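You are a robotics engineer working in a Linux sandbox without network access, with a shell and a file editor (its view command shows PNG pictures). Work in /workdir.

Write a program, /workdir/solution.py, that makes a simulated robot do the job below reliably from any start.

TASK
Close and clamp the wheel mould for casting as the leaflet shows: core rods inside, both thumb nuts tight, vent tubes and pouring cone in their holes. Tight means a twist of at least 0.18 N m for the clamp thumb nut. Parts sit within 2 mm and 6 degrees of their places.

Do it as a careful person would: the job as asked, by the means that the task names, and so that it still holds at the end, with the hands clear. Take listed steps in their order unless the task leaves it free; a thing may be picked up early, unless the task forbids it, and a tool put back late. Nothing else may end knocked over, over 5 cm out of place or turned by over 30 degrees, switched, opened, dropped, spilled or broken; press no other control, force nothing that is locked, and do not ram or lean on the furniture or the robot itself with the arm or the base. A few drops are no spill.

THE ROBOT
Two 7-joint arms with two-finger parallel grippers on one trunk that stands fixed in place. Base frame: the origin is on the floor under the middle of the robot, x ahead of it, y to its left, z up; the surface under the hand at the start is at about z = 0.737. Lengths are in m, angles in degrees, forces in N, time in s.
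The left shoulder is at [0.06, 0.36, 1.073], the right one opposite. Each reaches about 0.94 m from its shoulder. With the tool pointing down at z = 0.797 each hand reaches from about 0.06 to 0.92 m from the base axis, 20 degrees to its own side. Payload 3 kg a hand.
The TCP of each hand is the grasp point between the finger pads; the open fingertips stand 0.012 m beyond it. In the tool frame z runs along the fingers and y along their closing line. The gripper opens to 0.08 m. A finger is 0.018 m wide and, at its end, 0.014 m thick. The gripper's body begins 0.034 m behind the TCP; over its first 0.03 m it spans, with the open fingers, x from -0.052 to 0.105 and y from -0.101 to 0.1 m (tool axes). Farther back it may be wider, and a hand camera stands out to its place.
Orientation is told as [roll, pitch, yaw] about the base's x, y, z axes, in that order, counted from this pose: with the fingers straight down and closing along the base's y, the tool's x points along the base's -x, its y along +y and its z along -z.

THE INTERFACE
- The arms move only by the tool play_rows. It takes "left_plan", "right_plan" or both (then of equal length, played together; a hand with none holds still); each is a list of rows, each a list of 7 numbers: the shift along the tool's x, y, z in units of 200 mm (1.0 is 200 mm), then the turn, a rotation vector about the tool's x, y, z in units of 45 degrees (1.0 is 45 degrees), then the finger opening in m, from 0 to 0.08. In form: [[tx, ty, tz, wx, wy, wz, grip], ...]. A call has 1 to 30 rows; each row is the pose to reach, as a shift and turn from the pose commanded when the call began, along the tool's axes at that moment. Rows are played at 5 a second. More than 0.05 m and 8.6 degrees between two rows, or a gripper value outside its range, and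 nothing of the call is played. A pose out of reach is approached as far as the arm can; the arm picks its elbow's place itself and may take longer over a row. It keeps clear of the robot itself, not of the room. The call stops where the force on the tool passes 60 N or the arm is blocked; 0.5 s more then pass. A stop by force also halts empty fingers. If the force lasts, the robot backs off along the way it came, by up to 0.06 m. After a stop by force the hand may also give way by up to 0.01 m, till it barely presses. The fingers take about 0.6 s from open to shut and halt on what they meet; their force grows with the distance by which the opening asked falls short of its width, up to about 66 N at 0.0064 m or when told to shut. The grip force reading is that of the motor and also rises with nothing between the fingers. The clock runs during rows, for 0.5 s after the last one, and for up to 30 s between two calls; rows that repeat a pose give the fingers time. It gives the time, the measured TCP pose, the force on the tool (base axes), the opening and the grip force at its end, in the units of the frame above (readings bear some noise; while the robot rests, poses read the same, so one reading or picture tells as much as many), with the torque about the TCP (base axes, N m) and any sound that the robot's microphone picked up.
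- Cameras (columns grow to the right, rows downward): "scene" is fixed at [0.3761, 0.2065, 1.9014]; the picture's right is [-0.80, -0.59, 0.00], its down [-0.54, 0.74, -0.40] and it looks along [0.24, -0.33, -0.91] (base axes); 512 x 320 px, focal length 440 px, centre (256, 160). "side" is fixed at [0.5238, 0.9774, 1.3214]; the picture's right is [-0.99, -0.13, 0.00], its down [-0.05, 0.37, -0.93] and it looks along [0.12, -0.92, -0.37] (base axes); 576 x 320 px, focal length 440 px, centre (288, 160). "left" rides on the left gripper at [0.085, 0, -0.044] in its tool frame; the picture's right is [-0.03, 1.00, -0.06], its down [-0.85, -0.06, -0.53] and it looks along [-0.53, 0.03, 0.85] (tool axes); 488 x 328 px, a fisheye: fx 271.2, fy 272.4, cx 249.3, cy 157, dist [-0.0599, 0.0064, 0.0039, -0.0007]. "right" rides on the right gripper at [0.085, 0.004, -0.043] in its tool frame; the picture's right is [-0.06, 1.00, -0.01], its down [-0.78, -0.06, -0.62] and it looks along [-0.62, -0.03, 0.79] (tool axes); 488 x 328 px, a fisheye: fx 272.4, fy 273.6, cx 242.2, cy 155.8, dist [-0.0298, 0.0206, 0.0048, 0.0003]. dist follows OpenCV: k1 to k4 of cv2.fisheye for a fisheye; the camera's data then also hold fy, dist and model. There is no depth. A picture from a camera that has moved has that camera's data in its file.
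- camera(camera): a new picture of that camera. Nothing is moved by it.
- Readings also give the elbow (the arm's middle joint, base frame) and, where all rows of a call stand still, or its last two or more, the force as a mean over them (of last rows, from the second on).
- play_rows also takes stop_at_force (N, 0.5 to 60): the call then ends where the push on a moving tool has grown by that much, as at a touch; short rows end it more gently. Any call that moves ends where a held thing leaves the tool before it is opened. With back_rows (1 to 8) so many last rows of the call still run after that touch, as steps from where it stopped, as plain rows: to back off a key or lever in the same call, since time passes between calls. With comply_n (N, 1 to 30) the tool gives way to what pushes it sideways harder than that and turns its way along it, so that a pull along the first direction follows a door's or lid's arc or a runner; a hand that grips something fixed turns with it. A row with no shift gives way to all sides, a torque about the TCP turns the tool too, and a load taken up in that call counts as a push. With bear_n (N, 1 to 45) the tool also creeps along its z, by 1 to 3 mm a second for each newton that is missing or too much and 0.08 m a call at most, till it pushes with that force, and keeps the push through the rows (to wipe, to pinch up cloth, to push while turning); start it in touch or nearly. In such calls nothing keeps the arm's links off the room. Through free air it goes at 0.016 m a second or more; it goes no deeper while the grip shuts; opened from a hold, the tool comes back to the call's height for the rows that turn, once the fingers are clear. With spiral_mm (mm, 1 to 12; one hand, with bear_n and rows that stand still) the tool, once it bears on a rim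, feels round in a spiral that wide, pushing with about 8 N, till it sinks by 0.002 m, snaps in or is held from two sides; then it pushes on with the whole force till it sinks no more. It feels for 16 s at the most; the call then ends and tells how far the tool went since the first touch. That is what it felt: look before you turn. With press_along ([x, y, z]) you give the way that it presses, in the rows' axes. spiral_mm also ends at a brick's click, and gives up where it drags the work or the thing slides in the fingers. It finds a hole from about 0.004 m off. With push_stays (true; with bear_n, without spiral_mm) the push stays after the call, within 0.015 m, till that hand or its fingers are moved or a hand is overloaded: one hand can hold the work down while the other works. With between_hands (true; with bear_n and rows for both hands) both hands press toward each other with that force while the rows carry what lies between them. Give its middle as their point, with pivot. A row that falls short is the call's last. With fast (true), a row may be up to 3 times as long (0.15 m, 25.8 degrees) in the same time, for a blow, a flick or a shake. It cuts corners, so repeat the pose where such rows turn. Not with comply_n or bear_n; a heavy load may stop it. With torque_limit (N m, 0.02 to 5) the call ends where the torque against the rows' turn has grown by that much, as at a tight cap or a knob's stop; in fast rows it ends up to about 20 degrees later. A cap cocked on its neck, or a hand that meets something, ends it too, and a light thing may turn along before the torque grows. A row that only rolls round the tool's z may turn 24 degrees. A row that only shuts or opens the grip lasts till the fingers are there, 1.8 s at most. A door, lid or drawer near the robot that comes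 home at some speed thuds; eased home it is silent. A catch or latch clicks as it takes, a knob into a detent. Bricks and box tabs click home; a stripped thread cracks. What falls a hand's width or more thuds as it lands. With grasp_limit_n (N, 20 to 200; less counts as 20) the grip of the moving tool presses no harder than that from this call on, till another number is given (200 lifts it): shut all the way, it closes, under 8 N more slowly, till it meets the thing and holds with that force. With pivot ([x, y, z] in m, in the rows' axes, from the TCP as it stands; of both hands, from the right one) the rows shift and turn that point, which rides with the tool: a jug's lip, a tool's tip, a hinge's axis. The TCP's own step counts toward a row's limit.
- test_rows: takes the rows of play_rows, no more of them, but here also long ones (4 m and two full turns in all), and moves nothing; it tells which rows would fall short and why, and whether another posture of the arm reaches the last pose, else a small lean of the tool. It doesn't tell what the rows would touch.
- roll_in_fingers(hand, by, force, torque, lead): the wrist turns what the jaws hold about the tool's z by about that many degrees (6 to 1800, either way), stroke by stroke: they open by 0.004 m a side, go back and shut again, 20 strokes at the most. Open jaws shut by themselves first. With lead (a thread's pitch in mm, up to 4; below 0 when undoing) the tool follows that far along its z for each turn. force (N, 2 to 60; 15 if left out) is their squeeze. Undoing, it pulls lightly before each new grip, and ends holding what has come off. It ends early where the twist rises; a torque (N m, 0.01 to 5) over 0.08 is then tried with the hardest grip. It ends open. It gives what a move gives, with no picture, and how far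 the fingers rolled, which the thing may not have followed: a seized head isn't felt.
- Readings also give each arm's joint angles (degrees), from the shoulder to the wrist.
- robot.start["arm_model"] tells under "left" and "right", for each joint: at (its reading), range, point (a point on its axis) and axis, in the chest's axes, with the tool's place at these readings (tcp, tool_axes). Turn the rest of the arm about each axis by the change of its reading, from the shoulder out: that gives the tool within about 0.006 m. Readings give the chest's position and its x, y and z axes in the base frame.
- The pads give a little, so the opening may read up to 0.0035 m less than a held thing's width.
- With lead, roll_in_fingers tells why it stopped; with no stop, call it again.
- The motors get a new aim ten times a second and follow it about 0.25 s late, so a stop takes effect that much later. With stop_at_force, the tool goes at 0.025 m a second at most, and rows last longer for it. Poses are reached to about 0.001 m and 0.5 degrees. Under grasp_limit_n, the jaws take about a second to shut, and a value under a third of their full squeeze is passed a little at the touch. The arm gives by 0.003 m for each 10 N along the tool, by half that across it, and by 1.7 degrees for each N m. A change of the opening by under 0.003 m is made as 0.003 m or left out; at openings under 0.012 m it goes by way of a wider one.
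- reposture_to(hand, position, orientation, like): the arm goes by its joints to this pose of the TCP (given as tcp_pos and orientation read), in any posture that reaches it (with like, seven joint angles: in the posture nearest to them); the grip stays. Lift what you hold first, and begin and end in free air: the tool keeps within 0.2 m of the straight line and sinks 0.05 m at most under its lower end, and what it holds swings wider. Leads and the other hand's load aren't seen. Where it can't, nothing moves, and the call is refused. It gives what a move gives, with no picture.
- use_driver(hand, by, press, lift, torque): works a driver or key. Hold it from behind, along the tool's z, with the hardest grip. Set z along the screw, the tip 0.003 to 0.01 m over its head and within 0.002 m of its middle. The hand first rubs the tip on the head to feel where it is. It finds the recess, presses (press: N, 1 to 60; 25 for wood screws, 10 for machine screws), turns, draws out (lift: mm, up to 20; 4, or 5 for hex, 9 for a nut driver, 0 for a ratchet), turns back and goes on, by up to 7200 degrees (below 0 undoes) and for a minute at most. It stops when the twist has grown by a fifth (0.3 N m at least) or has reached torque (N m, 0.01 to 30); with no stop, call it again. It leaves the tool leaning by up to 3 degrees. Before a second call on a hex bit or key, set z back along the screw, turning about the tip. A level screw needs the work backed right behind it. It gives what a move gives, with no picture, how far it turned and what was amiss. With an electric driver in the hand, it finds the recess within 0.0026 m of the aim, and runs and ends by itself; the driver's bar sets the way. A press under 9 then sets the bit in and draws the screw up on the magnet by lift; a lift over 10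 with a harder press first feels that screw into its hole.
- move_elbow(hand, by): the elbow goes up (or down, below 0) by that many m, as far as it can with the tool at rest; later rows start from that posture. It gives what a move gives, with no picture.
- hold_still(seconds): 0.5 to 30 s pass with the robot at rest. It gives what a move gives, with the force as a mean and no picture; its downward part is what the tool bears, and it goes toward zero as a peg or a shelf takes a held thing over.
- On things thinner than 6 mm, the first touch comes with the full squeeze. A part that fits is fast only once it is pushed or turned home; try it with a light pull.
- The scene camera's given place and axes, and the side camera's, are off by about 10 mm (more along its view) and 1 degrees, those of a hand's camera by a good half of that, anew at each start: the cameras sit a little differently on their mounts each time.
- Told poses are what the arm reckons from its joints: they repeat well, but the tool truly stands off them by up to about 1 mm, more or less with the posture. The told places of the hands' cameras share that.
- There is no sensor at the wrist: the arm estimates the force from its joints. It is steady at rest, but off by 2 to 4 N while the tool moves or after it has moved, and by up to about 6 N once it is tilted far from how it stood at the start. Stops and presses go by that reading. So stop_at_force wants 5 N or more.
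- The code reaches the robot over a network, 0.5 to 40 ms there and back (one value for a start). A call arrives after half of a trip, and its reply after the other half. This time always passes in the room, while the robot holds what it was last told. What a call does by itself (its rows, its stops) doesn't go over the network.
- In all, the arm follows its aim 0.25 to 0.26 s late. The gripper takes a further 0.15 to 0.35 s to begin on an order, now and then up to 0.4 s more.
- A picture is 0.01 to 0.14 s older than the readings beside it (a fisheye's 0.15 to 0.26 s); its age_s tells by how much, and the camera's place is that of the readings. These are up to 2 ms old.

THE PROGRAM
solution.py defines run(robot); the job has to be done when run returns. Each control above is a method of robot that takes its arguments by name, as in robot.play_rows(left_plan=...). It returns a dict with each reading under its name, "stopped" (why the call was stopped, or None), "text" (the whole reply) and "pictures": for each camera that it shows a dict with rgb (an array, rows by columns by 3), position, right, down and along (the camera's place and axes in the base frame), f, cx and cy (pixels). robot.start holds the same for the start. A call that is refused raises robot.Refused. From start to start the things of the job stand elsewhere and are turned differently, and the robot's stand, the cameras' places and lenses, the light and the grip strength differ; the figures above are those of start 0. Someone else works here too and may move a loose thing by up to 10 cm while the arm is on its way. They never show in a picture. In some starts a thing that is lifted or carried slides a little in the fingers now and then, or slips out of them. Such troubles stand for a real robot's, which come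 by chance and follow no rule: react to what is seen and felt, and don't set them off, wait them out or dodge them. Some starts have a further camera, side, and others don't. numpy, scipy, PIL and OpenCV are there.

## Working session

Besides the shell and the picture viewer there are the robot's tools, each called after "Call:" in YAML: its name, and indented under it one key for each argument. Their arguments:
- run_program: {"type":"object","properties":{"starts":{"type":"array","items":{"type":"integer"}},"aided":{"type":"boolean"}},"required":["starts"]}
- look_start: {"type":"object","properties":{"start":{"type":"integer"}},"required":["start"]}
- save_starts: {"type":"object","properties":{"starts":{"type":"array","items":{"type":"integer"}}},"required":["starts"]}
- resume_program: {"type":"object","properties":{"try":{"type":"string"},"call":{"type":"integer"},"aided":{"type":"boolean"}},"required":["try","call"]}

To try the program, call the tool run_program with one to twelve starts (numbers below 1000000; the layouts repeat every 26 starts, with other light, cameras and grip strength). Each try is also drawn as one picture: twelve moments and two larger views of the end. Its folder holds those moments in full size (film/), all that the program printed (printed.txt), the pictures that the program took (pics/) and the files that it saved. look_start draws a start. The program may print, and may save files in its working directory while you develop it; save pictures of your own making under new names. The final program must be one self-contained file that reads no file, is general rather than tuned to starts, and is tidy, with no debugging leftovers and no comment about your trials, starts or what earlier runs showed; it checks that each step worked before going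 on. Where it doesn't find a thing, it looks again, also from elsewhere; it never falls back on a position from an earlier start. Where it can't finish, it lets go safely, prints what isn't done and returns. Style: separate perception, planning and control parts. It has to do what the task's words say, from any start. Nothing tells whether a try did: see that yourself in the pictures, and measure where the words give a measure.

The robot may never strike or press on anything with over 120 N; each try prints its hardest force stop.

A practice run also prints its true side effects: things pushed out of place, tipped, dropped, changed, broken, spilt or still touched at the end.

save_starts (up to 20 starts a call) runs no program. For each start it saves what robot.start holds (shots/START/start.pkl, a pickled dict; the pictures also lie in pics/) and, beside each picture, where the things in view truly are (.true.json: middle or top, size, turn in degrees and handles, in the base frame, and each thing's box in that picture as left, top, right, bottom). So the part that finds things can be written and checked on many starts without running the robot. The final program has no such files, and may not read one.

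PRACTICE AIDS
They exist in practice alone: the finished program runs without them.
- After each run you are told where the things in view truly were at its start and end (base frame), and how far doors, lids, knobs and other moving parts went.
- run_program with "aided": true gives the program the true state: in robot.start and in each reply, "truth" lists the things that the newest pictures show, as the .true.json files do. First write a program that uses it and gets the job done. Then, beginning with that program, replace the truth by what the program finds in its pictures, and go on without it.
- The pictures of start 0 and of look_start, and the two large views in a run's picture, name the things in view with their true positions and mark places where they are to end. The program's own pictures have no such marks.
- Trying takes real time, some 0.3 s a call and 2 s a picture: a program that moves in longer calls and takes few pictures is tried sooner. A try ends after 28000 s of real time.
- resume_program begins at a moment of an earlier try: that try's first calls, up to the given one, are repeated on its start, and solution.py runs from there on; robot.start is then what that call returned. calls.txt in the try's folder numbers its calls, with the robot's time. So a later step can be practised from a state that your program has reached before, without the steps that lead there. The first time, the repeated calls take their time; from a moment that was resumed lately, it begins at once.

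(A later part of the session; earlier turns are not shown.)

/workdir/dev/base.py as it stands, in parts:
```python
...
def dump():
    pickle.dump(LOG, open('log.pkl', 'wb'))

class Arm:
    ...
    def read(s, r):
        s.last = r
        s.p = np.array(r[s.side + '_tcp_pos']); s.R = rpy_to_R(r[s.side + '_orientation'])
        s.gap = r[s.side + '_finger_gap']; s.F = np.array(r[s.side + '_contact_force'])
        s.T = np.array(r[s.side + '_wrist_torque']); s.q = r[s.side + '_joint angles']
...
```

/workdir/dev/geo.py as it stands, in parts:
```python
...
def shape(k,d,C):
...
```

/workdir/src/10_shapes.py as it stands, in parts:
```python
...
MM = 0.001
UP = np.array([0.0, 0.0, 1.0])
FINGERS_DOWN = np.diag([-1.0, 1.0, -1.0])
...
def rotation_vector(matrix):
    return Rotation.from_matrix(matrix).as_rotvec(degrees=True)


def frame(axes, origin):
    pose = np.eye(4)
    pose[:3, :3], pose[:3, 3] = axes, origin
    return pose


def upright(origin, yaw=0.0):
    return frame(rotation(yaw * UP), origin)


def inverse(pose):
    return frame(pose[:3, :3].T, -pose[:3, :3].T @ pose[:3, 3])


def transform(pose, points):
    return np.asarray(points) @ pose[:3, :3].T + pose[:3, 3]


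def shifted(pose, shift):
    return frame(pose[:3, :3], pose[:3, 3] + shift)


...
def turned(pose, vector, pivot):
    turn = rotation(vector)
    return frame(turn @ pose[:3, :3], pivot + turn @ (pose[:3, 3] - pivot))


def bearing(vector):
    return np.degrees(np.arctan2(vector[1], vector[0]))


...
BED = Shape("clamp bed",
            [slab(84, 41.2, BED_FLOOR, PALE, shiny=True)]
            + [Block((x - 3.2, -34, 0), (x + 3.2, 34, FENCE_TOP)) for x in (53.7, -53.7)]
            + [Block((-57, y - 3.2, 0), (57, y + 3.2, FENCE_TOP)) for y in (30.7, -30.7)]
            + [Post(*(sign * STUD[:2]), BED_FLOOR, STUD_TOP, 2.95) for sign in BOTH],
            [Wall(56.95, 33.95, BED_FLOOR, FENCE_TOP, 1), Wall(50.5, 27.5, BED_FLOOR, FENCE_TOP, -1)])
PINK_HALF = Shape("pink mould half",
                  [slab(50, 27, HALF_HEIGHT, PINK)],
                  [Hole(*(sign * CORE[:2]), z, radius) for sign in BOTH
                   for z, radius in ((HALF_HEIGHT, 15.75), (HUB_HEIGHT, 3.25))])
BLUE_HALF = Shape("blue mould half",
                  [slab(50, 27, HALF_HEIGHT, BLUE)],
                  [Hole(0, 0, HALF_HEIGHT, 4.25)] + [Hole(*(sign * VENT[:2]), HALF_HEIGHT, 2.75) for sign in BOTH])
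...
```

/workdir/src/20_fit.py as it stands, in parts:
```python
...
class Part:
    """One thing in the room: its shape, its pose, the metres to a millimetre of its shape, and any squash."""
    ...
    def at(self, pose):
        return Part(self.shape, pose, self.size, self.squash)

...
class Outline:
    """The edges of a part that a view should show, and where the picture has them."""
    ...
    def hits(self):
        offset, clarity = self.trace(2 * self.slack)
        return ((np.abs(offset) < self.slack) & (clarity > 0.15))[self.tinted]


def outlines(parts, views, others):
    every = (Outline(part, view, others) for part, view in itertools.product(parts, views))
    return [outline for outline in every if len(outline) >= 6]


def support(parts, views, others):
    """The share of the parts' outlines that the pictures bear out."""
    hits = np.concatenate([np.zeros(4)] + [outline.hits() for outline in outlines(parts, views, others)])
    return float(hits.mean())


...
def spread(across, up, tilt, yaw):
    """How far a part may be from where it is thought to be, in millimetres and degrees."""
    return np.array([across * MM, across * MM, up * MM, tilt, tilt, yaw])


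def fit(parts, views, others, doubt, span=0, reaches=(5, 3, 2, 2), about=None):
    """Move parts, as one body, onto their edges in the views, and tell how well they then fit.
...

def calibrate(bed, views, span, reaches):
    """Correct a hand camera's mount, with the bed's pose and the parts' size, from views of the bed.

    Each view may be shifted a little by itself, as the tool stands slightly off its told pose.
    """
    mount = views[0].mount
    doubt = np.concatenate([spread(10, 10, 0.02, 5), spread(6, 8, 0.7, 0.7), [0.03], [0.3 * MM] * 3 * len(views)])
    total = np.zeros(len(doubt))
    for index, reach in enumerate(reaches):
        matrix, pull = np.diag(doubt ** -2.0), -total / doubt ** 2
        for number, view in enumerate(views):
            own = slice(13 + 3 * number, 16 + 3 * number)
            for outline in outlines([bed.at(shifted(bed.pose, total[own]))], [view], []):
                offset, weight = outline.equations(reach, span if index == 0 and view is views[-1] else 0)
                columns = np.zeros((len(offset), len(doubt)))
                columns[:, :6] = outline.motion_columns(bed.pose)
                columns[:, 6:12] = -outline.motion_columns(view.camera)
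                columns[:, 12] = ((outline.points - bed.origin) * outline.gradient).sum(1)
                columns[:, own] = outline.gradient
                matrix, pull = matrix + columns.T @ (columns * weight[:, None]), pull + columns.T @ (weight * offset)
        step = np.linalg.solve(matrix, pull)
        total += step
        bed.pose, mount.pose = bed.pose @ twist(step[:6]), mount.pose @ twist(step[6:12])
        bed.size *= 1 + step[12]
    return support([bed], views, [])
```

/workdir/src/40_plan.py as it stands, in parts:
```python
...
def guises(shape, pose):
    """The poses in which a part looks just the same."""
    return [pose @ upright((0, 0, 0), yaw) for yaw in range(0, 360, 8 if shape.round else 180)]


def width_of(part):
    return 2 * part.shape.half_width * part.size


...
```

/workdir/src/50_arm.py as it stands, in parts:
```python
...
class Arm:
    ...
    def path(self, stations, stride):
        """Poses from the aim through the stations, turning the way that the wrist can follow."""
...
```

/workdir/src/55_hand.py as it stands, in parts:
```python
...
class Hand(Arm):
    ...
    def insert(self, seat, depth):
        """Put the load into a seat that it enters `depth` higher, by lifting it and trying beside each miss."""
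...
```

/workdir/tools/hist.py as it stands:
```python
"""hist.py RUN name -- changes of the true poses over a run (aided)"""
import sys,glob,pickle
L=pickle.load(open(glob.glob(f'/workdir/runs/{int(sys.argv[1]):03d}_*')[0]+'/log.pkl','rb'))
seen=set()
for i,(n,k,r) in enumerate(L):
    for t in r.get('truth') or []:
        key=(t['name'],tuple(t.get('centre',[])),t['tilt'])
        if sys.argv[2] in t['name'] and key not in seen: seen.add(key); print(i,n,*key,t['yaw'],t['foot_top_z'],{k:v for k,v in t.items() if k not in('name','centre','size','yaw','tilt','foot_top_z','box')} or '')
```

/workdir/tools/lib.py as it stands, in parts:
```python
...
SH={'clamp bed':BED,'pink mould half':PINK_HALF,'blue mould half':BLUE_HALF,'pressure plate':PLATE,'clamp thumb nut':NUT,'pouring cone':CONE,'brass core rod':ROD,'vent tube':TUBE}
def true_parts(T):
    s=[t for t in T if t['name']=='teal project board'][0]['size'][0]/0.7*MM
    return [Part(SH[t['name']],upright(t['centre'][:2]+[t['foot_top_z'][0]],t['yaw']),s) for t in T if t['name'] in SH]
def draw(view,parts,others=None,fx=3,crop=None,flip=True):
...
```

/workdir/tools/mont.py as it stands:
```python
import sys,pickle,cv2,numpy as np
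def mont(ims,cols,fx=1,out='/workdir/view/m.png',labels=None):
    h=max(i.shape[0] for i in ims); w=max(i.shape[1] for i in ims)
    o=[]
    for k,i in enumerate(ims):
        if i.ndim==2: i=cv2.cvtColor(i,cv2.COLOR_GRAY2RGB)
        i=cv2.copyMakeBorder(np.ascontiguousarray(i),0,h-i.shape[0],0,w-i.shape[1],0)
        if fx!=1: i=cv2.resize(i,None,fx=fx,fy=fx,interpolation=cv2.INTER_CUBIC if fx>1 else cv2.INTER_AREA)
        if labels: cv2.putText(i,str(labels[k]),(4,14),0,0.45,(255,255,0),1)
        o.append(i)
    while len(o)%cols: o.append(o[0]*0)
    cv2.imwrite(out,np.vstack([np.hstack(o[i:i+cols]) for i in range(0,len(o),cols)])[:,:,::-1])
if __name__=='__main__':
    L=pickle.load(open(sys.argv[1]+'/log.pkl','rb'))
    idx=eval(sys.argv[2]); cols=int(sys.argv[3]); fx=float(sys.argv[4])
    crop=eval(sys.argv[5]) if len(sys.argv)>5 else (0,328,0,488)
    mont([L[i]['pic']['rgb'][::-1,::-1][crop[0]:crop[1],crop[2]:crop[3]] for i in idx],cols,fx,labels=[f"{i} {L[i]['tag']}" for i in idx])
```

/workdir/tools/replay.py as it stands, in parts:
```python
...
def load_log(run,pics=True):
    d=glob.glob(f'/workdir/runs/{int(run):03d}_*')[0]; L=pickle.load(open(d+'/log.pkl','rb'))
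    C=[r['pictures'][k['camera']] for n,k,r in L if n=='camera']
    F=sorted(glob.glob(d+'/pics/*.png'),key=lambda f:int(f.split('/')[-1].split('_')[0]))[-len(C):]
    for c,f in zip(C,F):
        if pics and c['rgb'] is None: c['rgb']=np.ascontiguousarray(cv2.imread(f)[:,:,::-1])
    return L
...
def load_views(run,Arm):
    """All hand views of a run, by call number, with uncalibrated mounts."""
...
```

```bash
cd /workdir && grep -A3 -e 'depth 1.0' runs/020_start3/printed.txt | cut -c1-150; grep stroke runs/020_start3/printed.txt | awk '{printf "%s %s %s | ",$4,$6,$(NF-1)}'; echo; python3 - <<'E'
import pickle,numpy as np
L=pickle.load(open('runs/020_start3/log.pkl','rb'))
print(L[0][2]['arm_model']['right']['range'],L[0][2]['arm_model']['left']['range'])
for i in [0,1,19,27,29,31,33,38,40,153,176,218,247,249,251,253,259,267,275,283,291,297,318,345,349,351,357,373,385,393,402,403,405,407,409,419,421,422,423]:
    r=L[i][2]
    if 'right_tcp_pos' in r: print(i,r['right_tcp_pos'],r['right_orientation'][2],r['right_joint angles'],r['right_elbow'])
E
```

```text
[247 t=406]    peck 0 [-0.07  0.5 ] depth 1.0
[248 t=408]     down [-0.39  0.12 -0.95] [ 0.8 -1.2  2.2]
[249 t=409]     stroke 62 True -0.02 [ 0.2 -0.6 -0.1] [0.806, 0.82]
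[253 t=417]     stroke 180 True -0.03 [ 1.2 -0.8  0.6] [0.806, 0.82]
--
[345 t=575]    peck 0 [ 0.26 -0.1 ] depth 1.0
[346 t=577]     down [ 0.04  0.35 -3.33] [2.5 0.2 2. ]
[347 t=578]     stroke 61 True 0.07 [2.9 0.9 0.4] [0.806, 0.82]
[351 t=586]     stroke 180 True 0.02 [0.1 1.8 0.8] [0.806, 0.82]
62 -0.02 [0.806, | 180 -0.03 [0.806, | 180 -0.07 [0.805, | 180 -0.07 [0.805, | 180 0.03 [0.804, | 180 -0.14 [0.804, | 180 -0.03 [0.803, | 180 -0.01 [0.803, | 180 0.03 [0.802, | 180 0.01 [0.802, | 180 0.08 [0.801, | 180 -0.13 [0.801, | 61 0.07 [0.806, | 180 0.02 [0.806, | 180 -0.15 [0.805, | 180 -0.06 [0.805, | 180 0.02 [0.804, | 180 -0.02 [0.804, | 180 -0.02 [0.803, | 180 -0.01 [0.803, | 180 -0.06 [0.802, | 180 0.04 [0.802, | 180 -0.01 [0.801, | 
[[-164.0, 164.0], [-99.0, 99.0], [-164.0, 164.0], [6.0, 174.0], [-164.0, 164.0], [-33.0, 179.0], [-209.0, 119.0]] [[-164.0, 164.0], [-99.0, 99.0], [-164.0, 164.0], [6.0, 174.0], [-164.0, 164.0], [-33.0, 179.0], [-209.0, 119.0]]
0 [0.4079, -0.0476, 1.0569] -0.1 [36.1, -12.8, 5.6, 135.0, 1.5, 57.8, 40.8] [0.0641, -0.347, 1.399]
1 [0.3837, -0.3101, 0.9649] -0.1 [19.2, -30.9, -11.9, 165.6, -8.5, 45.1, 15.1] [-0.022, -0.4069, 1.386]
19 [0.6444, 0.078, 0.9091] -0.1 [36.7, 42.3, 0.2, 79.9, -0.1, 57.8, 37.0] [0.279, -0.196, 1.2508]
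27 [0.6158, 0.0578, 0.8437] -29.9 [42.0, 41.7, -6.0, 91.9, 5.5, 46.5, 63.7] [0.267, -0.185, 1.254]
29 [0.616, 0.1075, 0.843] 90.0 [27.4, 48.7, 16.5, 81.3, -15.6, 52.4, -41.9] [0.3061, -0.206, 1.2219]
31 [0.5954, 0.0883, 0.843] 154.9 [16.7, 46.6, 28.3, 89.8, -26.5, 50.6, -100.3] [0.316, -0.2421, 1.2383]
33 [0.5839, 0.0401, 0.9244] 0.2 [34.2, 28.3, 3.6, 101.3, -2.2, 50.4, 38.5] [0.2409, -0.2309, 1.312]
40 [0.3844, -0.3099, 0.9677] 0.2 [14.5, -30.9, -6.6, 165.5, -4.6, 45.3, 11.9] [-0.0272, -0.392, 1.386]
153 [0.6142, 0.0781, 0.8647] 90.1 [28.6, 42.2, 11.9, 88.3, -10.0, 50.5, -46.3] [0.2911, -0.215, 1.2528]
176 [0.6154, 0.0774, 0.8102] 90.1 [28.8, 47.7, 11.4, 87.5, -11.8, 45.9, -45.4] [0.305, -0.2071, 1.226]
218 [0.6152, 0.0131, 0.8619] 46.1 [24.7, 36.3, 10.4, 98.9, -8.8, 45.9, -6.8] [0.283, -0.241, 1.2799]
247 [0.6148, 0.013, 0.8254] 46.2 [25.1, 40.0, 9.9, 98.5, -10.1, 42.9, -5.9] [0.294, -0.2338, 1.2629]
249 [0.6149, 0.0124, 0.8203] -15.9 [35.3, 40.1, -1.6, 98.6, 1.4, 41.8, 49.0] [0.2789, -0.2081, 1.2621]
251 [0.6153, 0.0126, 0.8205] 164.4 [6.7, 45.7, 31.2, 96.9, -31.6, 47.0, -111.8] [0.3289, -0.286, 1.2431]
253 [0.6146, 0.0128, 0.8197] -16.2 [35.1, 40.1, -1.3, 98.8, 1.2, 41.4, 49.4] [0.2791, -0.2081, 1.262]
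259 [0.6152, 0.0125, 0.8194] 164.2 [6.4, 45.9, 31.6, 97.0, -32.2, 46.9, -111.2] [0.3291, -0.286, 1.2431]
267 [0.6143, 0.0134, 0.8179] 164.3 [6.3, 46.1, 31.8, 97.1, -32.6, 46.7, -111.0] [0.3301, -0.287, 1.2421]
275 [0.6147, 0.0129, 0.8172] 164.3 [6.1, 46.3, 31.9, 97.0, -32.7, 46.8, -111.0] [0.331, -0.287, 1.241]
283 [0.6148, 0.0125, 0.8157] 164.5 [6.0, 46.6, 32.1, 96.7, -32.8, 47.1, -111.2] [0.3311, -0.288, 1.2388]
291 [0.6147, 0.0129, 0.8149] 164.3 [5.9, 46.7, 32.2, 96.7, -32.7, 47.1, -111.1] [0.3321, -0.2878, 1.239]
297 [0.6152, 0.0129, 0.8412] 83.9 [17.3, 39.9, 18.8, 97.9, -17.3, 46.0, -39.5] [0.3029, -0.257, 1.2651]
345 [0.6156, 0.1402, 0.8285] 53.7 [32.3, 53.9, 13.7, 73.4, -13.5, 54.3, -5.2] [0.305, -0.1819, 1.194]
349 [0.615, 0.1412, 0.8206] 172.7 [20.1, 59.2, 32.2, 72.3, -32.9, 57.3, -115.6] [0.3331, -0.213, 1.175]
351 [0.6155, 0.1407, 0.8203] -8.0 [41.0, 53.9, 1.5, 73.2, -1.8, 53.1, 51.0] [0.2879, -0.1589, 1.1929]
357 [0.6149, 0.1403, 0.8202] 172.4 [20.1, 59.5, 32.4, 71.9, -32.8, 57.8, -115.5] [0.3338, -0.2131, 1.1738]
373 [0.6154, 0.1403, 0.8181] 172.7 [19.9, 59.7, 32.5, 71.9, -32.9, 57.6, -115.7] [0.3343, -0.2129, 1.172]
385 [0.6155, 0.1405, 0.8169] 172.6 [19.7, 59.9, 32.8, 72.0, -33.2, 57.3, -115.5] [0.3351, -0.2141, 1.1721]
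393 [0.3796, -0.3013, 0.9697] 0.0 [12.5, -31.6, -2.3, 165.8, -1.8, 46.0, 11.8] [-0.0321, -0.384, 1.385]
402 [0.5951, 0.0123, 0.841] -69.7 [28.9, 35.5, 6.4, 103.4, -5.6, 41.6, 108.0] [0.2749, -0.231, 1.283]
403 [0.5958, 0.0123, 0.8164] -69.7 [29.2, 38.3, 5.9, 102.9, -5.8, 39.4, 108.1] [0.2829, -0.225, 1.2701]
405 [0.595, 0.0122, 0.8164] -89.4 [43.6, 38.5, -9.4, 103.0, 9.3, 39.5, 118.4] [0.258, -0.1901, 1.2699]
407 [0.5948, 0.0124, 0.8168] -122.2 [92.6, 83.6, -79.3, 97.4, 85.1, 79.2, 118.5] [0.1269, -0.041, 1.093]
409 [0.595, 0.0126, 0.8163] -61.9 [92.6, 82.3, -78.2, 97.5, 83.6, 77.4, 58.5] [0.1271, -0.041, 1.0988]
419 [0.5933, 0.0125, 0.8167] -121.3 [93.0, 83.5, -79.2, 97.6, 84.7, 78.7, 117.9] [0.124, -0.0399, 1.0929]
421 [0.5933, 0.0124, 0.8167] -121.2 [93.0, 83.5, -79.2, 97.6, 84.6, 78.7, 117.7] [0.124, -0.0399, 1.0929]
422 [0.5948, 0.0126, 0.8411] -122.2 [93.5, 83.5, -82.3, 97.8, 84.3, 81.6, 118.7] [0.1219, -0.04, 1.0981]
423 [0.5932, 0.0118, 0.8415] -122.5 [94.2, 85.2, -83.6, 98.5, 86.2, 82.9, 118.8] [0.119, -0.0391, 1.0898]
```

```bash
cd /workdir && cat > tools/slides.py <<'E'
"""slides.py RUN -- true place of held things in the tool frame, and jumps of loose things (aided)"""
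import sys; sys.path.insert(0,'/workdir/tools')
from replay import *
from scipy.spatial.transform import Rotation
np.set_printoptions(precision=1,suppress=True)
for run in sys.argv[1:]:
  L=load_log(run,False); rd={}; last={}; shut={}; old=None; print('---',run)
  for i,(n,k,r) in enumerate(L):
    rd.update(r)
    for s in('left','right'):
        if s+'_plan' in k: shut[s]=k[s+'_plan'][-1][6]==0
        if not shut.get(s): last.pop(s,None); continue
        if n=='camera': continue
        p=np.array(rd[s+'_tcp_pos']); R=Rotation.from_euler('xyz',rd[s+'_orientation'],degrees=True).as_matrix()@np.diag([-1,1,-1])
        c=[t for t in r['truth'] if 'centre' in t and t['name'] not in('clamp bed','teal project board') and (s not in last or t['name']==last[s][0])]
        if not c: continue
        t=min(c,key=lambda t:np.linalg.norm(t['centre']-p)); d=(t['centre']-p)@R*1000
        if s not in last: last[s]=(t['name'],d,t['tilt'],i); continue
        if np.abs(d-last[s][1]).max()>1.8 or abs(t['tilt']-last[s][2])>2:
            print(i,f"(+{i-last[s][3]})",s,t['name'],'by',d-last[s][1],'tilt',t['tilt'],'yaw',t['yaw'],'z',t['foot_top_z'],'gap',rd[s+'_finger_gap'],r['stopped']); last[s]=(t['name'],d,t['tilt'],last[s][3])
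E
python3 - <<'E'
p='/workdir/tools/replay.py'; s=open(p).read()
s=s.replace("d=glob.glob(f'/workdir/runs/{int(run):03d}_*')[0];","a,_,b=str(run).partition('_'); d=glob.glob(f'/workdir/runs/{int(a):03d}_start{b or \"*\"}')[0];")
open(p,'w').write(s)
E
sed -i "s|^L=pickle.load.*|sys.path.insert(0,'/workdir/tools'); from replay import load_log; L=load_log(sys.argv[1],False)|" tools/hist.py
python3 tools/slides.py 20_2 20_3; grep -n gripped runs/020_start2/printed.txt | cut -c1-100; python3 tools/hist.py 20_3 pink | head -4;  python3 -c "
import cv2; a=cv2.imread('runs/020_start3/film.png'); print(a.shape); h=a.shape[0]; cv2.imwrite('view/m.png',a[h-480:])"
```

```text
--- 20_2
62 (+2) left pink mould half by [-0.2  0.   4.8] tilt 0 yaw -88.0 z [0.774, 0.794] gap 0.049 None
76 (+16) left pink mould half by [-0.   0.3 -1.9] tilt 2 yaw -85.0 z [0.762, 0.785] gap 0.0493 stopped in row 5 (left hand): the force on the tool changed by as much as was asked; the commanded pose now lies on the row's line, as far along as the tool got
205 (+2) left pink mould half by [-0.4  0.2  4.7] tilt 0 yaw -85.0 z [0.775, 0.796] gap 0.0493 None
260 (+57) left pink mould half by [ 0.3 -0.7  0.2] tilt 3 yaw -87.0 z [0.76, 0.784] gap 0.0493 None
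458 (+2) right blue mould half by [0.  0.1 5.2] tilt 0 yaw -87.0 z [0.799, 0.817] gap 0.0493 None
509 (+53) right blue mould half by [-0.2  0.4  2.7] tilt 1 yaw -87.0 z [0.785, 0.803] gap 0.05 None
560 (+104) right blue mould half by [-0.4 -0.6  2.3] tilt 1 yaw -87.0 z [0.782, 0.8] gap 0.05 None
565 (+109) right blue mould half by [-18.6  18.4  52.6] tilt 7 yaw -131.0 z [0.75, 0.778] gap 0.0299 stopped in row 9 (right hand): the held thing left the tool; the commanded pose is now the measured one
--- 20_3
417 (+1) right clamp thumb nut by [ 2.9 -0.   0.1] tilt 0 yaw -139.0 z [0.801, 0.815] gap 0.0245 None
8:[60 t=105]   gripped e-0.3,0.0,-0.6,y-0.0 49.3 50.6 19.1 [-0.9  0.7  1.6]
52:[203 t=318]   gripped e-0.4,0.6,-0.6,y0.0 49.3 50.6 17.6 [ 0.1 -0.5  1.5]
96:[344 t=528]   gripped e-0.3,0.4,-0.7,y0.1 49.3 50.6 17.8 [ 0.3 -1.4  1.3]
105:[376 t=581]   gripped e-0.4,0.9,-1.6,t1/0 4.3 5.5 52.2 [ 0.9 -1.1  1. ]
117:[418 t=644]   gripped e-0.1,0.9,-1.7 4.3 5.5 52.3 [-0.6  1.   3.6]
129:[456 t=706]   gripped e0.4,0.2,-1.1,y0.1 49.3 50.6 19.8 [-0.7  2.4  1.4]
0 start pink mould half (0.606, 0.299, 0.759) 0 -6.0 [0.749, 0.77] 
50 play_rows pink mould half (0.606, 0.212, 0.759) 0 -6.0 [0.749, 0.77] 
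86 play_rows pink mould half (0.606, 0.211, 0.779) 0 -6.0 [0.769, 0.79] 
87 play_rows pink mould half (0.615, 0.079, 0.789) 0 -90.0 [0.778, 0.8] 
(1000, 1280, 3)
```

View /workdir/view/m.png

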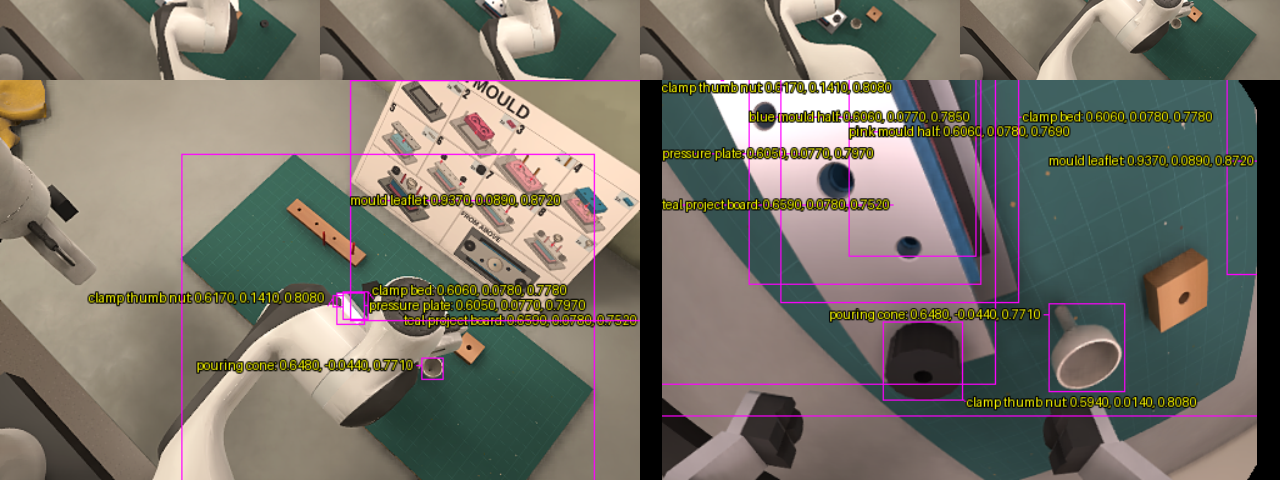

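```bash
cd /workdir && python3 - <<'E'
import pickle,numpy as np
np.set_printoptions(precision=2,suppress=True,linewidth=200)
for run,rng in (('020_start3',range(237,248)),('020_start3',range(335,346)),('020_start2',range(64,75)),('020_start2',range(92,103))):
    L=pickle.load(open(f'runs/{run}/log.pkl','rb')); print()
    p0=None
    for i in rng:
        n,k,r=L[i]; s='left' if 'left_plan' in k else 'right'; row=np.array(k[s+'_plan'])
        p=np.array(r[s+'_tcp_pos'])*1000; p0=p if p0 is None else p0
        print(i,len(row),'cmd',row[-1,:3]*200,row[-1,3:6]*45,'got',p-p0,r[s+'_orientation'],r[s+'_contact_force'])
E
```

```text
237 5 cmd [-0.09  0.42 12.  ] [ 0. -0. -0.] got [0. 0. 0.] [-0.4, 0.7, 46.2] [0.3, -1.6, 1.7]
238 5 cmd [-0.2   0.05 -1.94] [-0. -0.  0.] got [ 0.6 -0.4  2.4] [-0.4, 0.7, 46.2] [0.1, -1.3, 2.7]
239 5 cmd [-0.05  0.42  0.25] [-0. -0.  0.] got [-0.1  0.1  2.4] [-0.4, 0.7, 46.2] [0.4, -1.1, 1.9]
240 5 cmd [-0.1  -0.03  0.2 ] [-0. -0.  0.] got [0.3 0.6 1.7] [-0.4, 0.7, 46.2] [0.5, -1.8, 2.9]
241 5 cmd [ 0.16 -0.05 -0.08] [-0. -0.  0.] got [0.3 0.4 2.2] [-0.4, 0.7, 46.2] [0.5, -0.7, 2.1]
242 5 cmd [0.09 0.   0.09] [-0. -0.  0.] got [0.3 0.1 2. ] [-0.4, 0.7, 46.2] [0.3, 0.7, 1.8]
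243 5 cmd [0.02 0.06 0.02] [-0. -0.  0.] got [0.2 0.  1.8] [-0.4, 0.7, 46.2] [1.6, -1.1, 1.8]
244 5 cmd [-0.02  0.05 -0.03] [-0. -0.  0.] got [ 0.  -0.3  1.5] [-0.4, 0.7, 46.2] [1.2, -1.5, 1.8]
245 5 cmd [-0.1   0.06 -0.1 ] [-0. -0.  0.] got [ 0.4 -0.1  1.9] [-0.4, 0.7, 46.2] [2.0, -0.9, 1.6]
246 5 cmd [-0.    0.09 -0.01] [-0. -0.  0.] got [-0.1  0.3  1.8] [-0.4, 0.7, 46.2] [-0.3, -1.5, 1.0]
247 5 cmd [-0.01 -0.04 -0.03] [-0. -0.  0.] got [-0.3  0.5  2. ] [-0.4, 0.7, 46.2] [1.1, -0.5, 1.9]

335 4 cmd [-0.02 -0.07 12.  ] [-0. -0.  0.] got [0. 0. 0.] [0.1, 0.0, 53.7] [0.1, -1.4, 0.9]
336 5 cmd [-0.38 -0.22  0.62] [ 0.  0. -0.] got [ 0.3  0.5 -1.2] [0.1, 0.0, 53.7] [0.8, -1.1, 1.3]
337 5 cmd [ 0.02 -0.19 -0.17] [ 0.  0. -0.] got [ 0.7 -0.1 -0.6] [0.1, 0.0, 53.7] [0.3, 0.1, 1.4]
338 5 cmd [-0.09  0.14  0.13] [ 0.  0. -0.] got [ 0.7 -0.1 -0.6] [0.1, 0.0, 53.7] [0.6, 1.0, 2.3]
339 5 cmd [-0.07  0.12  0.11] [ 0.  0. -0.] got [ 0.7 -0.1 -1. ] [0.1, 0.0, 53.7] [0.6, 0.6, 1.3]
340 5 cmd [-0.06  0.1  -0.03] [ 0.  0. -0.] got [ 0.5  0.  -0.9] [0.1, 0.0, 53.7] [0.6, 1.0, 1.6]
341 5 cmd [-0.07  0.03 -0.  ] [ 0.  0. -0.] got [ 0.4  0.  -0.9] [0.1, 0.0, 53.7] [1.0, -0.7, 1.6]
342 5 cmd [-0.08  0.   -0.  ] [ 0.  0. -0.] got [ 0.9  0.8 -0.5] [0.1, 0.0, 53.7] [1.1, -0.5, 1.3]
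343 5 cmd [ 0.14 -0.01  0.09] [ 0.  0. -0.] got [ 0.7  0.7 -1. ] [0.1, 0.0, 53.7] [0.7, -0.8, 1.1]
344 5 cmd [ 0.09 -0.03 -0.02] [ 0.  0. -0.] got [ 0.8  0.5 -1.4] [0.1, 0.0, 53.7] [0.5, -0.1, 2.0]
345 5 cmd [ 0.06  0.01 -0.1 ] [ 0.  0. -0.] got [ 0.8  0.4 -0.9] [0.1, 0.0, 53.7] [1.7, -0.1, 0.9]

64 5 cmd [-0.34  1.36 12.04] [-0.    0.   -2.97] got [0. 0. 0.] [0.1, -0.2, -85.2] [0.5, -0.4, 4.3]
65 5 cmd [0.73 0.32 1.17] [-0.  0. -0.] got [0.8 1.5 0.2] [0.3, 0.0, -85.2] [0.0, 0.4, 7.8]
66 5 cmd [-0.77 -0.67  1.37] [-0.  0. -0.] got [ 0.3  0.2 -0.1] [0.3, -0.4, -85.2] [-2.8, 2.1, 11.6]
67 5 cmd [0.49 0.02 1.08] [ 0.3   0.46 -0.05] got [0.7 1.3 0. ] [0.2, 0.4, -85.0] [-1.8, 2.7, 13.1]
68 5 cmd [-0.64 -0.46  1.17] [ 0.2  -0.34  0.15] got [0.4 0.6 0. ] [-0.1, 0.2, -84.8] [-2.6, 4.0, 12.2]
69 5 cmd [ 0.02 -0.02  0.38] [-0.03 -0.04  0.11] got [0.5 0.4 0. ] [-0.1, 0.1, -84.9] [-3.3, 2.2, 14.0]
70 5 cmd [ 0.28 -0.15  1.18] [-0.1  -0.04  0.25] got [-0.1  0.2  0. ] [-0.1, 0.1, -85.1] [-2.8, 2.6, 17.4]
71 5 cmd [0.42 0.48 1.18] [-0. -0.  0.] got [0.2 0.2 0. ] [-0.1, 0.0, -85.4] [-5.0, 1.8, 21.0]
72 5 cmd [0.46 0.14 1.18] [-0.1   0.06 -0.25] got [1.  0.2 0.2] [0.0, 0.0, -84.8] [-0.8, 1.1, 21.2]
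73 5 cmd [ 0.53 -0.65  1.38] [0.   0.06 0.35] got [ 1.2  1.1 -0.3] [0.5, 0.2, -85.1] [-0.2, 3.5, 24.2]
74 5 cmd [-0.37 -0.95  0.87] [ 0.5  -0.15  0.05] got [ 0.8  0.6 -0.2] [0.0, 0.1, -84.8] [-0.8, 4.4, 25.0]

92 2 cmd [0. 0. 0.] [0. 0. 0.] got [0. 0. 0.] [-0.1, -0.1, -84.9] [0.5, -0.2, 3.0]
93 5 cmd [ 0.41 -0.04  0.62] [-0.07  0.11  0.17] got [-0.6  1.  -0.1] [-0.1, 0.1, -85.0] [1.1, -0.8, 2.9]
94 5 cmd [-0.25  0.25  0.42] [-0.05 -0.02  0.08] got [ 0.5  0.5 -0.1] [0.0, -0.1, -85.2] [-2.7, -2.0, 9.2]
95 5 cmd [ 0.07 -0.26  0.34] [0. 0. 0.] got [0.  0.9 0.1] [-0.1, 0.1, -85.1] [-0.5, -0.4, 6.3]
96 5 cmd [-0.13 -0.03  0.36] [0. 0. 0.] got [0.  0.8 0. ] [-0.1, 0.1, -85.1] [-1.6, 1.5, 6.6]
97 5 cmd [-0.08 -0.03  0.28] [0. 0. 0.] got [ 0.8  0.2 -0.1] [0.1, 0.0, -85.1] [-1.8, 2.6, 7.7]
98 5 cmd [ 0.45 -0.91  0.79] [0. 0. 0.] got [-1.4  1.  -0.1] [-0.4, 0.4, -85.1] [-1.8, 1.2, 8.4]
99 5 cmd [-0.55  1.29  0.78] [-0.4  -0.34  0.06] got [-0.6 -0.5 -0.6] [0.1, 0.4, -85.2] [-4.1, 1.5, 9.6]
100 5 cmd [0.23 0.13 0.06] [ 0.02 -0.08 -0.01] got [-0.5 -0.9 -0.6] [0.0, 0.4, -85.4] [-0.2, -1.2, 10.8]
101 5 cmd [1.4  0.49 0.28] [-0.   -0.34 -0.25] got [-0.1  0.9 -0.2] [-0.1, -0.1, -85.1] [-3.1, -0.3, 12.7]
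102 5 cmd [-0.05 -0.    0.13] [0. 0. 0.] got [ 0.6  2.2 -0.2] [0.2, 0.0, -85.3] [-2.6, 1.7, 13.3]
```

```bash
cd /workdir && cat >> tools/lib.py <<'E'
from replay import load_views, load_log, Replay, Done
def note(*a): pass
def load(run):
    """Calibrated views of an aided run, by call number; the bed; the log."""
    R,arms,V=load_views(run,Arm); f=f'/workdir/cache/{run}.pkl'; os.makedirs('/workdir/cache',exist_ok=True)
    if not os.path.exists(f):
        vs=list(V.values()); bed=[p for p in true_parts(vs[1].truth) if p.shape is BED][0]; beds={}
        for side,some in (('left',[v for v in vs if v.side=='left'][1:8]),('right',[v for v in vs if v.side=='right'][:7])):
            bed=bed.at(bed.pose); beds[side]=bed
            for k in range(7): calibrate(bed,some[:k+1],30,(8,6,4,3,2,2))
            calibrate(bed,some,0,(2,2,2))
        pickle.dump(({s:a.mount.pose for s,a in arms.items()},beds['left'].origin-beds['right'].origin,beds['left'].pose,beds['left'].size),open(f,'wb'))
    mounts,off,pose,size=pickle.load(open(f,'rb'))
    for s,a in arms.items(): a.mount.pose=mounts[s]
    for v in V.values():
        if v.side=='right': v.tool=shifted(v.tool,off)
    return V,Part(BED,pose,size),R.L
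def tparts(T,size): 
    out=[]
    for t in T:
        if t['name'] in SH:
            sh=SH[t['name']]; p=Part(sh,upright(t['centre'][:2]+[t['foot_top_z'][0]],t['yaw']),size); p.t=t; out.append(p)
    return out
E
cat > dev/t10.py <<'E'
exec(open('/workdir/tools/lib.py').read())
def held_cases(run):
    V,bed,L=load(run); rd={}; shut={}; cur={}
    for i,(n,k,r) in enumerate(L):
        rd.update(r)
        for s in('left','right'):
            if s+'_plan' in k:
                if k[s+'_plan'][-1][6]>0: cur.pop(s,None)
                elif s not in cur:
                    tool=frame(Rotation.from_euler('xyz',rd[s+'_orientation'],degrees=True).as_matrix()@FINGERS_DOWN,rd[s+'_tcp_pos'])
                    p=min(tparts(r['truth'],bed.size),key=lambda p:np.linalg.norm(p.middle-tool[:3,3]))
                    if p.shape.round: p.pose=upright(p.origin,bearing(tool[:3,1])-90)
                    else: p.pose=max(guises(p.shape,p.pose),key=lambda q:q[:3,1]@tool[:3,1])
                    if p.shape in(PINK_HALF,BLUE_HALF): p.squash=rd[s+'_finger_gap']/width_of(p)
                    cur[s]=p.at(inverse(tool)@p.pose)
        if n=='camera' and k['camera'] in cur: yield i,V[i],cur[k['camera']],bed
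if __name__=='__main__':
  ims=[];lab=[]
  for run in sys.argv[1].split():
    for i,v,ld,bed in held_cases(run):
        part=ld.at(v.tool@ld.pose); P=tparts(v.truth,bed.size); t=min([p for p in P if p.shape is part.shape],key=lambda p:np.linalg.norm(p.middle-part.middle))
        others=[p for p in P if p is not t]; t0=time.time()
        got,share=fit_held(part,v,others); d=inverse(part.pose)@got.pose
        print(run,i,part.shape.name[:6],round(share,2),d[:3,3]/MM,rotation_vector(d[:3,:3]),'true',(t.t['centre']-part.middle)@part.pose[:3,:3]/MM,t.t['tilt'],round(time.time()-t0,1))
        if len(sys.argv)>2 and i in eval(sys.argv[2]): ims.append(draw(v,[got],others,2,(640,440))); lab.append(i)
  if ims: mont(ims,3,.75,labels=lab)
E
python3 - <<'E'
p='/workdir/src/20_fit.py'; s=open(p).read()
s=s.replace('''def calibrate(bed''','''def evidence(part, views, others):
    """How much of a part's outline the pictures bear out, less half of what they do not."""
    return sum(1.5 * hits.sum() - 0.5 * len(hits) for hits in map(Outline.hits, outlines([part], views, others)))


def fit_held(part, view, others):
    """Where a held part lies, which may have slid down or tipped between the fingers, and how well it fits."""
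    pads, guesses = frame(part.pose[:3, :3], transform(view.tool, 0.007 * UP)), []
    doubt = (0.003, 1, 1, 0.05, 0.003, 0.01) if part.shape.round else (0.5, 1, 1.5, 0.3, 1, 1)
    for slide, tip in itertools.product((0, 2, -2, 4, 6, -4, 8, 10), (0,) if part.shape.round else (0, 3, -3)):
        guess = part.at(shifted(turned(part.pose, tip * pads[:3, 1], pads[:3, 3]), -slide * MM * UP))
        fit([guess], [view], others, np.array(doubt) * spread(1, 1, 1, 1), 0, (5, 4, 3, 2, 2, 2), pads)
        guesses.append(guess)
    best = max(guesses, key=lambda guess: evidence(guess, [view], others))
    return best, support([best], [view], others)


def calibrate(bed''')
open(p,'w').write(s)
E
python3 dev/t10.py '20_2 20_3' '(63,120,379,459,116,236)'
```

```text
20_2 63 pink m 0.79 [-0.53  0.3  -4.72] [0.06 0.1  0.1 ] true [ 0.33 -0.13 -3.17] 0 0.7
20_2 120 pink m 0.83 [-1.29  0.73 -3.82] [1.67 2.74 0.16] true [-0.19 -0.08 -2.48] 3 0.7
20_2 149 pink m 0.84 [-1.32  0.76 -3.89] [1.49 2.77 0.22] true [-0.23  0.39 -1.61] 3 0.7
20_2 168 pink m 0.81 [-1.27  0.56 -3.82] [ 1.33  2.75 -0.01] true [-0.18 -0.21 -2.08] 3 0.7
20_2 206 pink m 0.78 [-0.7   0.19 -5.3 ] [-0.11  0.33  0.27] true [ 0.51  0.2  -3.02] 0 0.7
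20_2 253 pink m 0.8 [-0.68  0.16 -5.09] [-0.11 -0.04  0.31] true [-0.32 -0.62 -2.97] 0 0.7
20_2 287 pink m 0.8 [-1.39  0.29 -4.93] [0.29 3.12 0.6 ] true [ 0.25  0.09 -2.69] 3 0.7
20_2 310 pink m 0.8 [-1.42  0.14 -4.86] [0.04 3.04 0.35] true [-0.46 -0.11 -2.39] 3 0.7
20_2 347 pink m 0.78 [-0.77  0.42 -0.67] [ 0.19  0.21 -0.06] true [ 0.25 -0.11  0.75] 0 0.7
20_2 379 core r 0.71 [ 0.01  0.82 -2.15] [0. 0. 0.] true [-0.34  0.41 -0.57] 0 0.1
20_2 421 core r 0.69 [ 0.01  1.01 -3.07] [ 0. -0.  0.] true [-0.06  1.14 -0.41] 0 0.1
20_2 459 blue m 0.91 [ 0.5   0.63 -5.74] [-0.19 -0.05  0.  ] true [ 0.33 -0.08 -4.97] 0 0.6
20_2 498 blue m 0.79 [ 0.07  0.7  -4.53] [-0.54 -1.5   0.09] true [-0.04 -0.39 -5.32] 2 0.6
20_2 544 blue m 0.79 [-0.1   0.69 -7.47] [-0.28  0.22  0.09] true [ 0.53  0.43 -7.23] 0 0.6
20_3 88 pink m 0.81 [-0.74 -0.13  0.53] [-0.02  0.07 -0.53] true [-0.39 -0.28  1.39] 0 0.7
20_3 116 core r 0.82 [0.   0.06 1.11] [-0. -0. -0.] true [-0.31  0.08 -0.16] 0 0.1
20_3 144 core r 0.72 [0.   0.04 0.82] [-0. -0.  0.] true [-0.28  0.08 -0.38] 0 0.1
20_3 172 blue m 0.88 [-0.81  0.39 -0.1 ] [-0.01 -0.16 -0.35] true [-0.83 -0.03 -1.  ] 0 0.6
20_3 203 pressu 0.94 [0.36 0.21 0.12] [ 0.1  -0.2  -0.26] true [-0.24  0.41 -0.32] 0 0.6
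20_3 236 thumb  0.97 [-0.   -0.48 -0.58] [-0.01 -0.    0.  ] true [-1.12 -0.55 -0.77] 0 0.2
20_3 312 thumb  0.71 [0.   0.05 0.05] [-0. -0. -0.] true [ 0.62 -0.43 -0.75] 0 0.2
20_3 334 thumb  0.95 [-0.   -0.35 -0.8 ] [-0.01 -0.    0.  ] true [-0.84 -0.7  -0.91] 0 0.2
```

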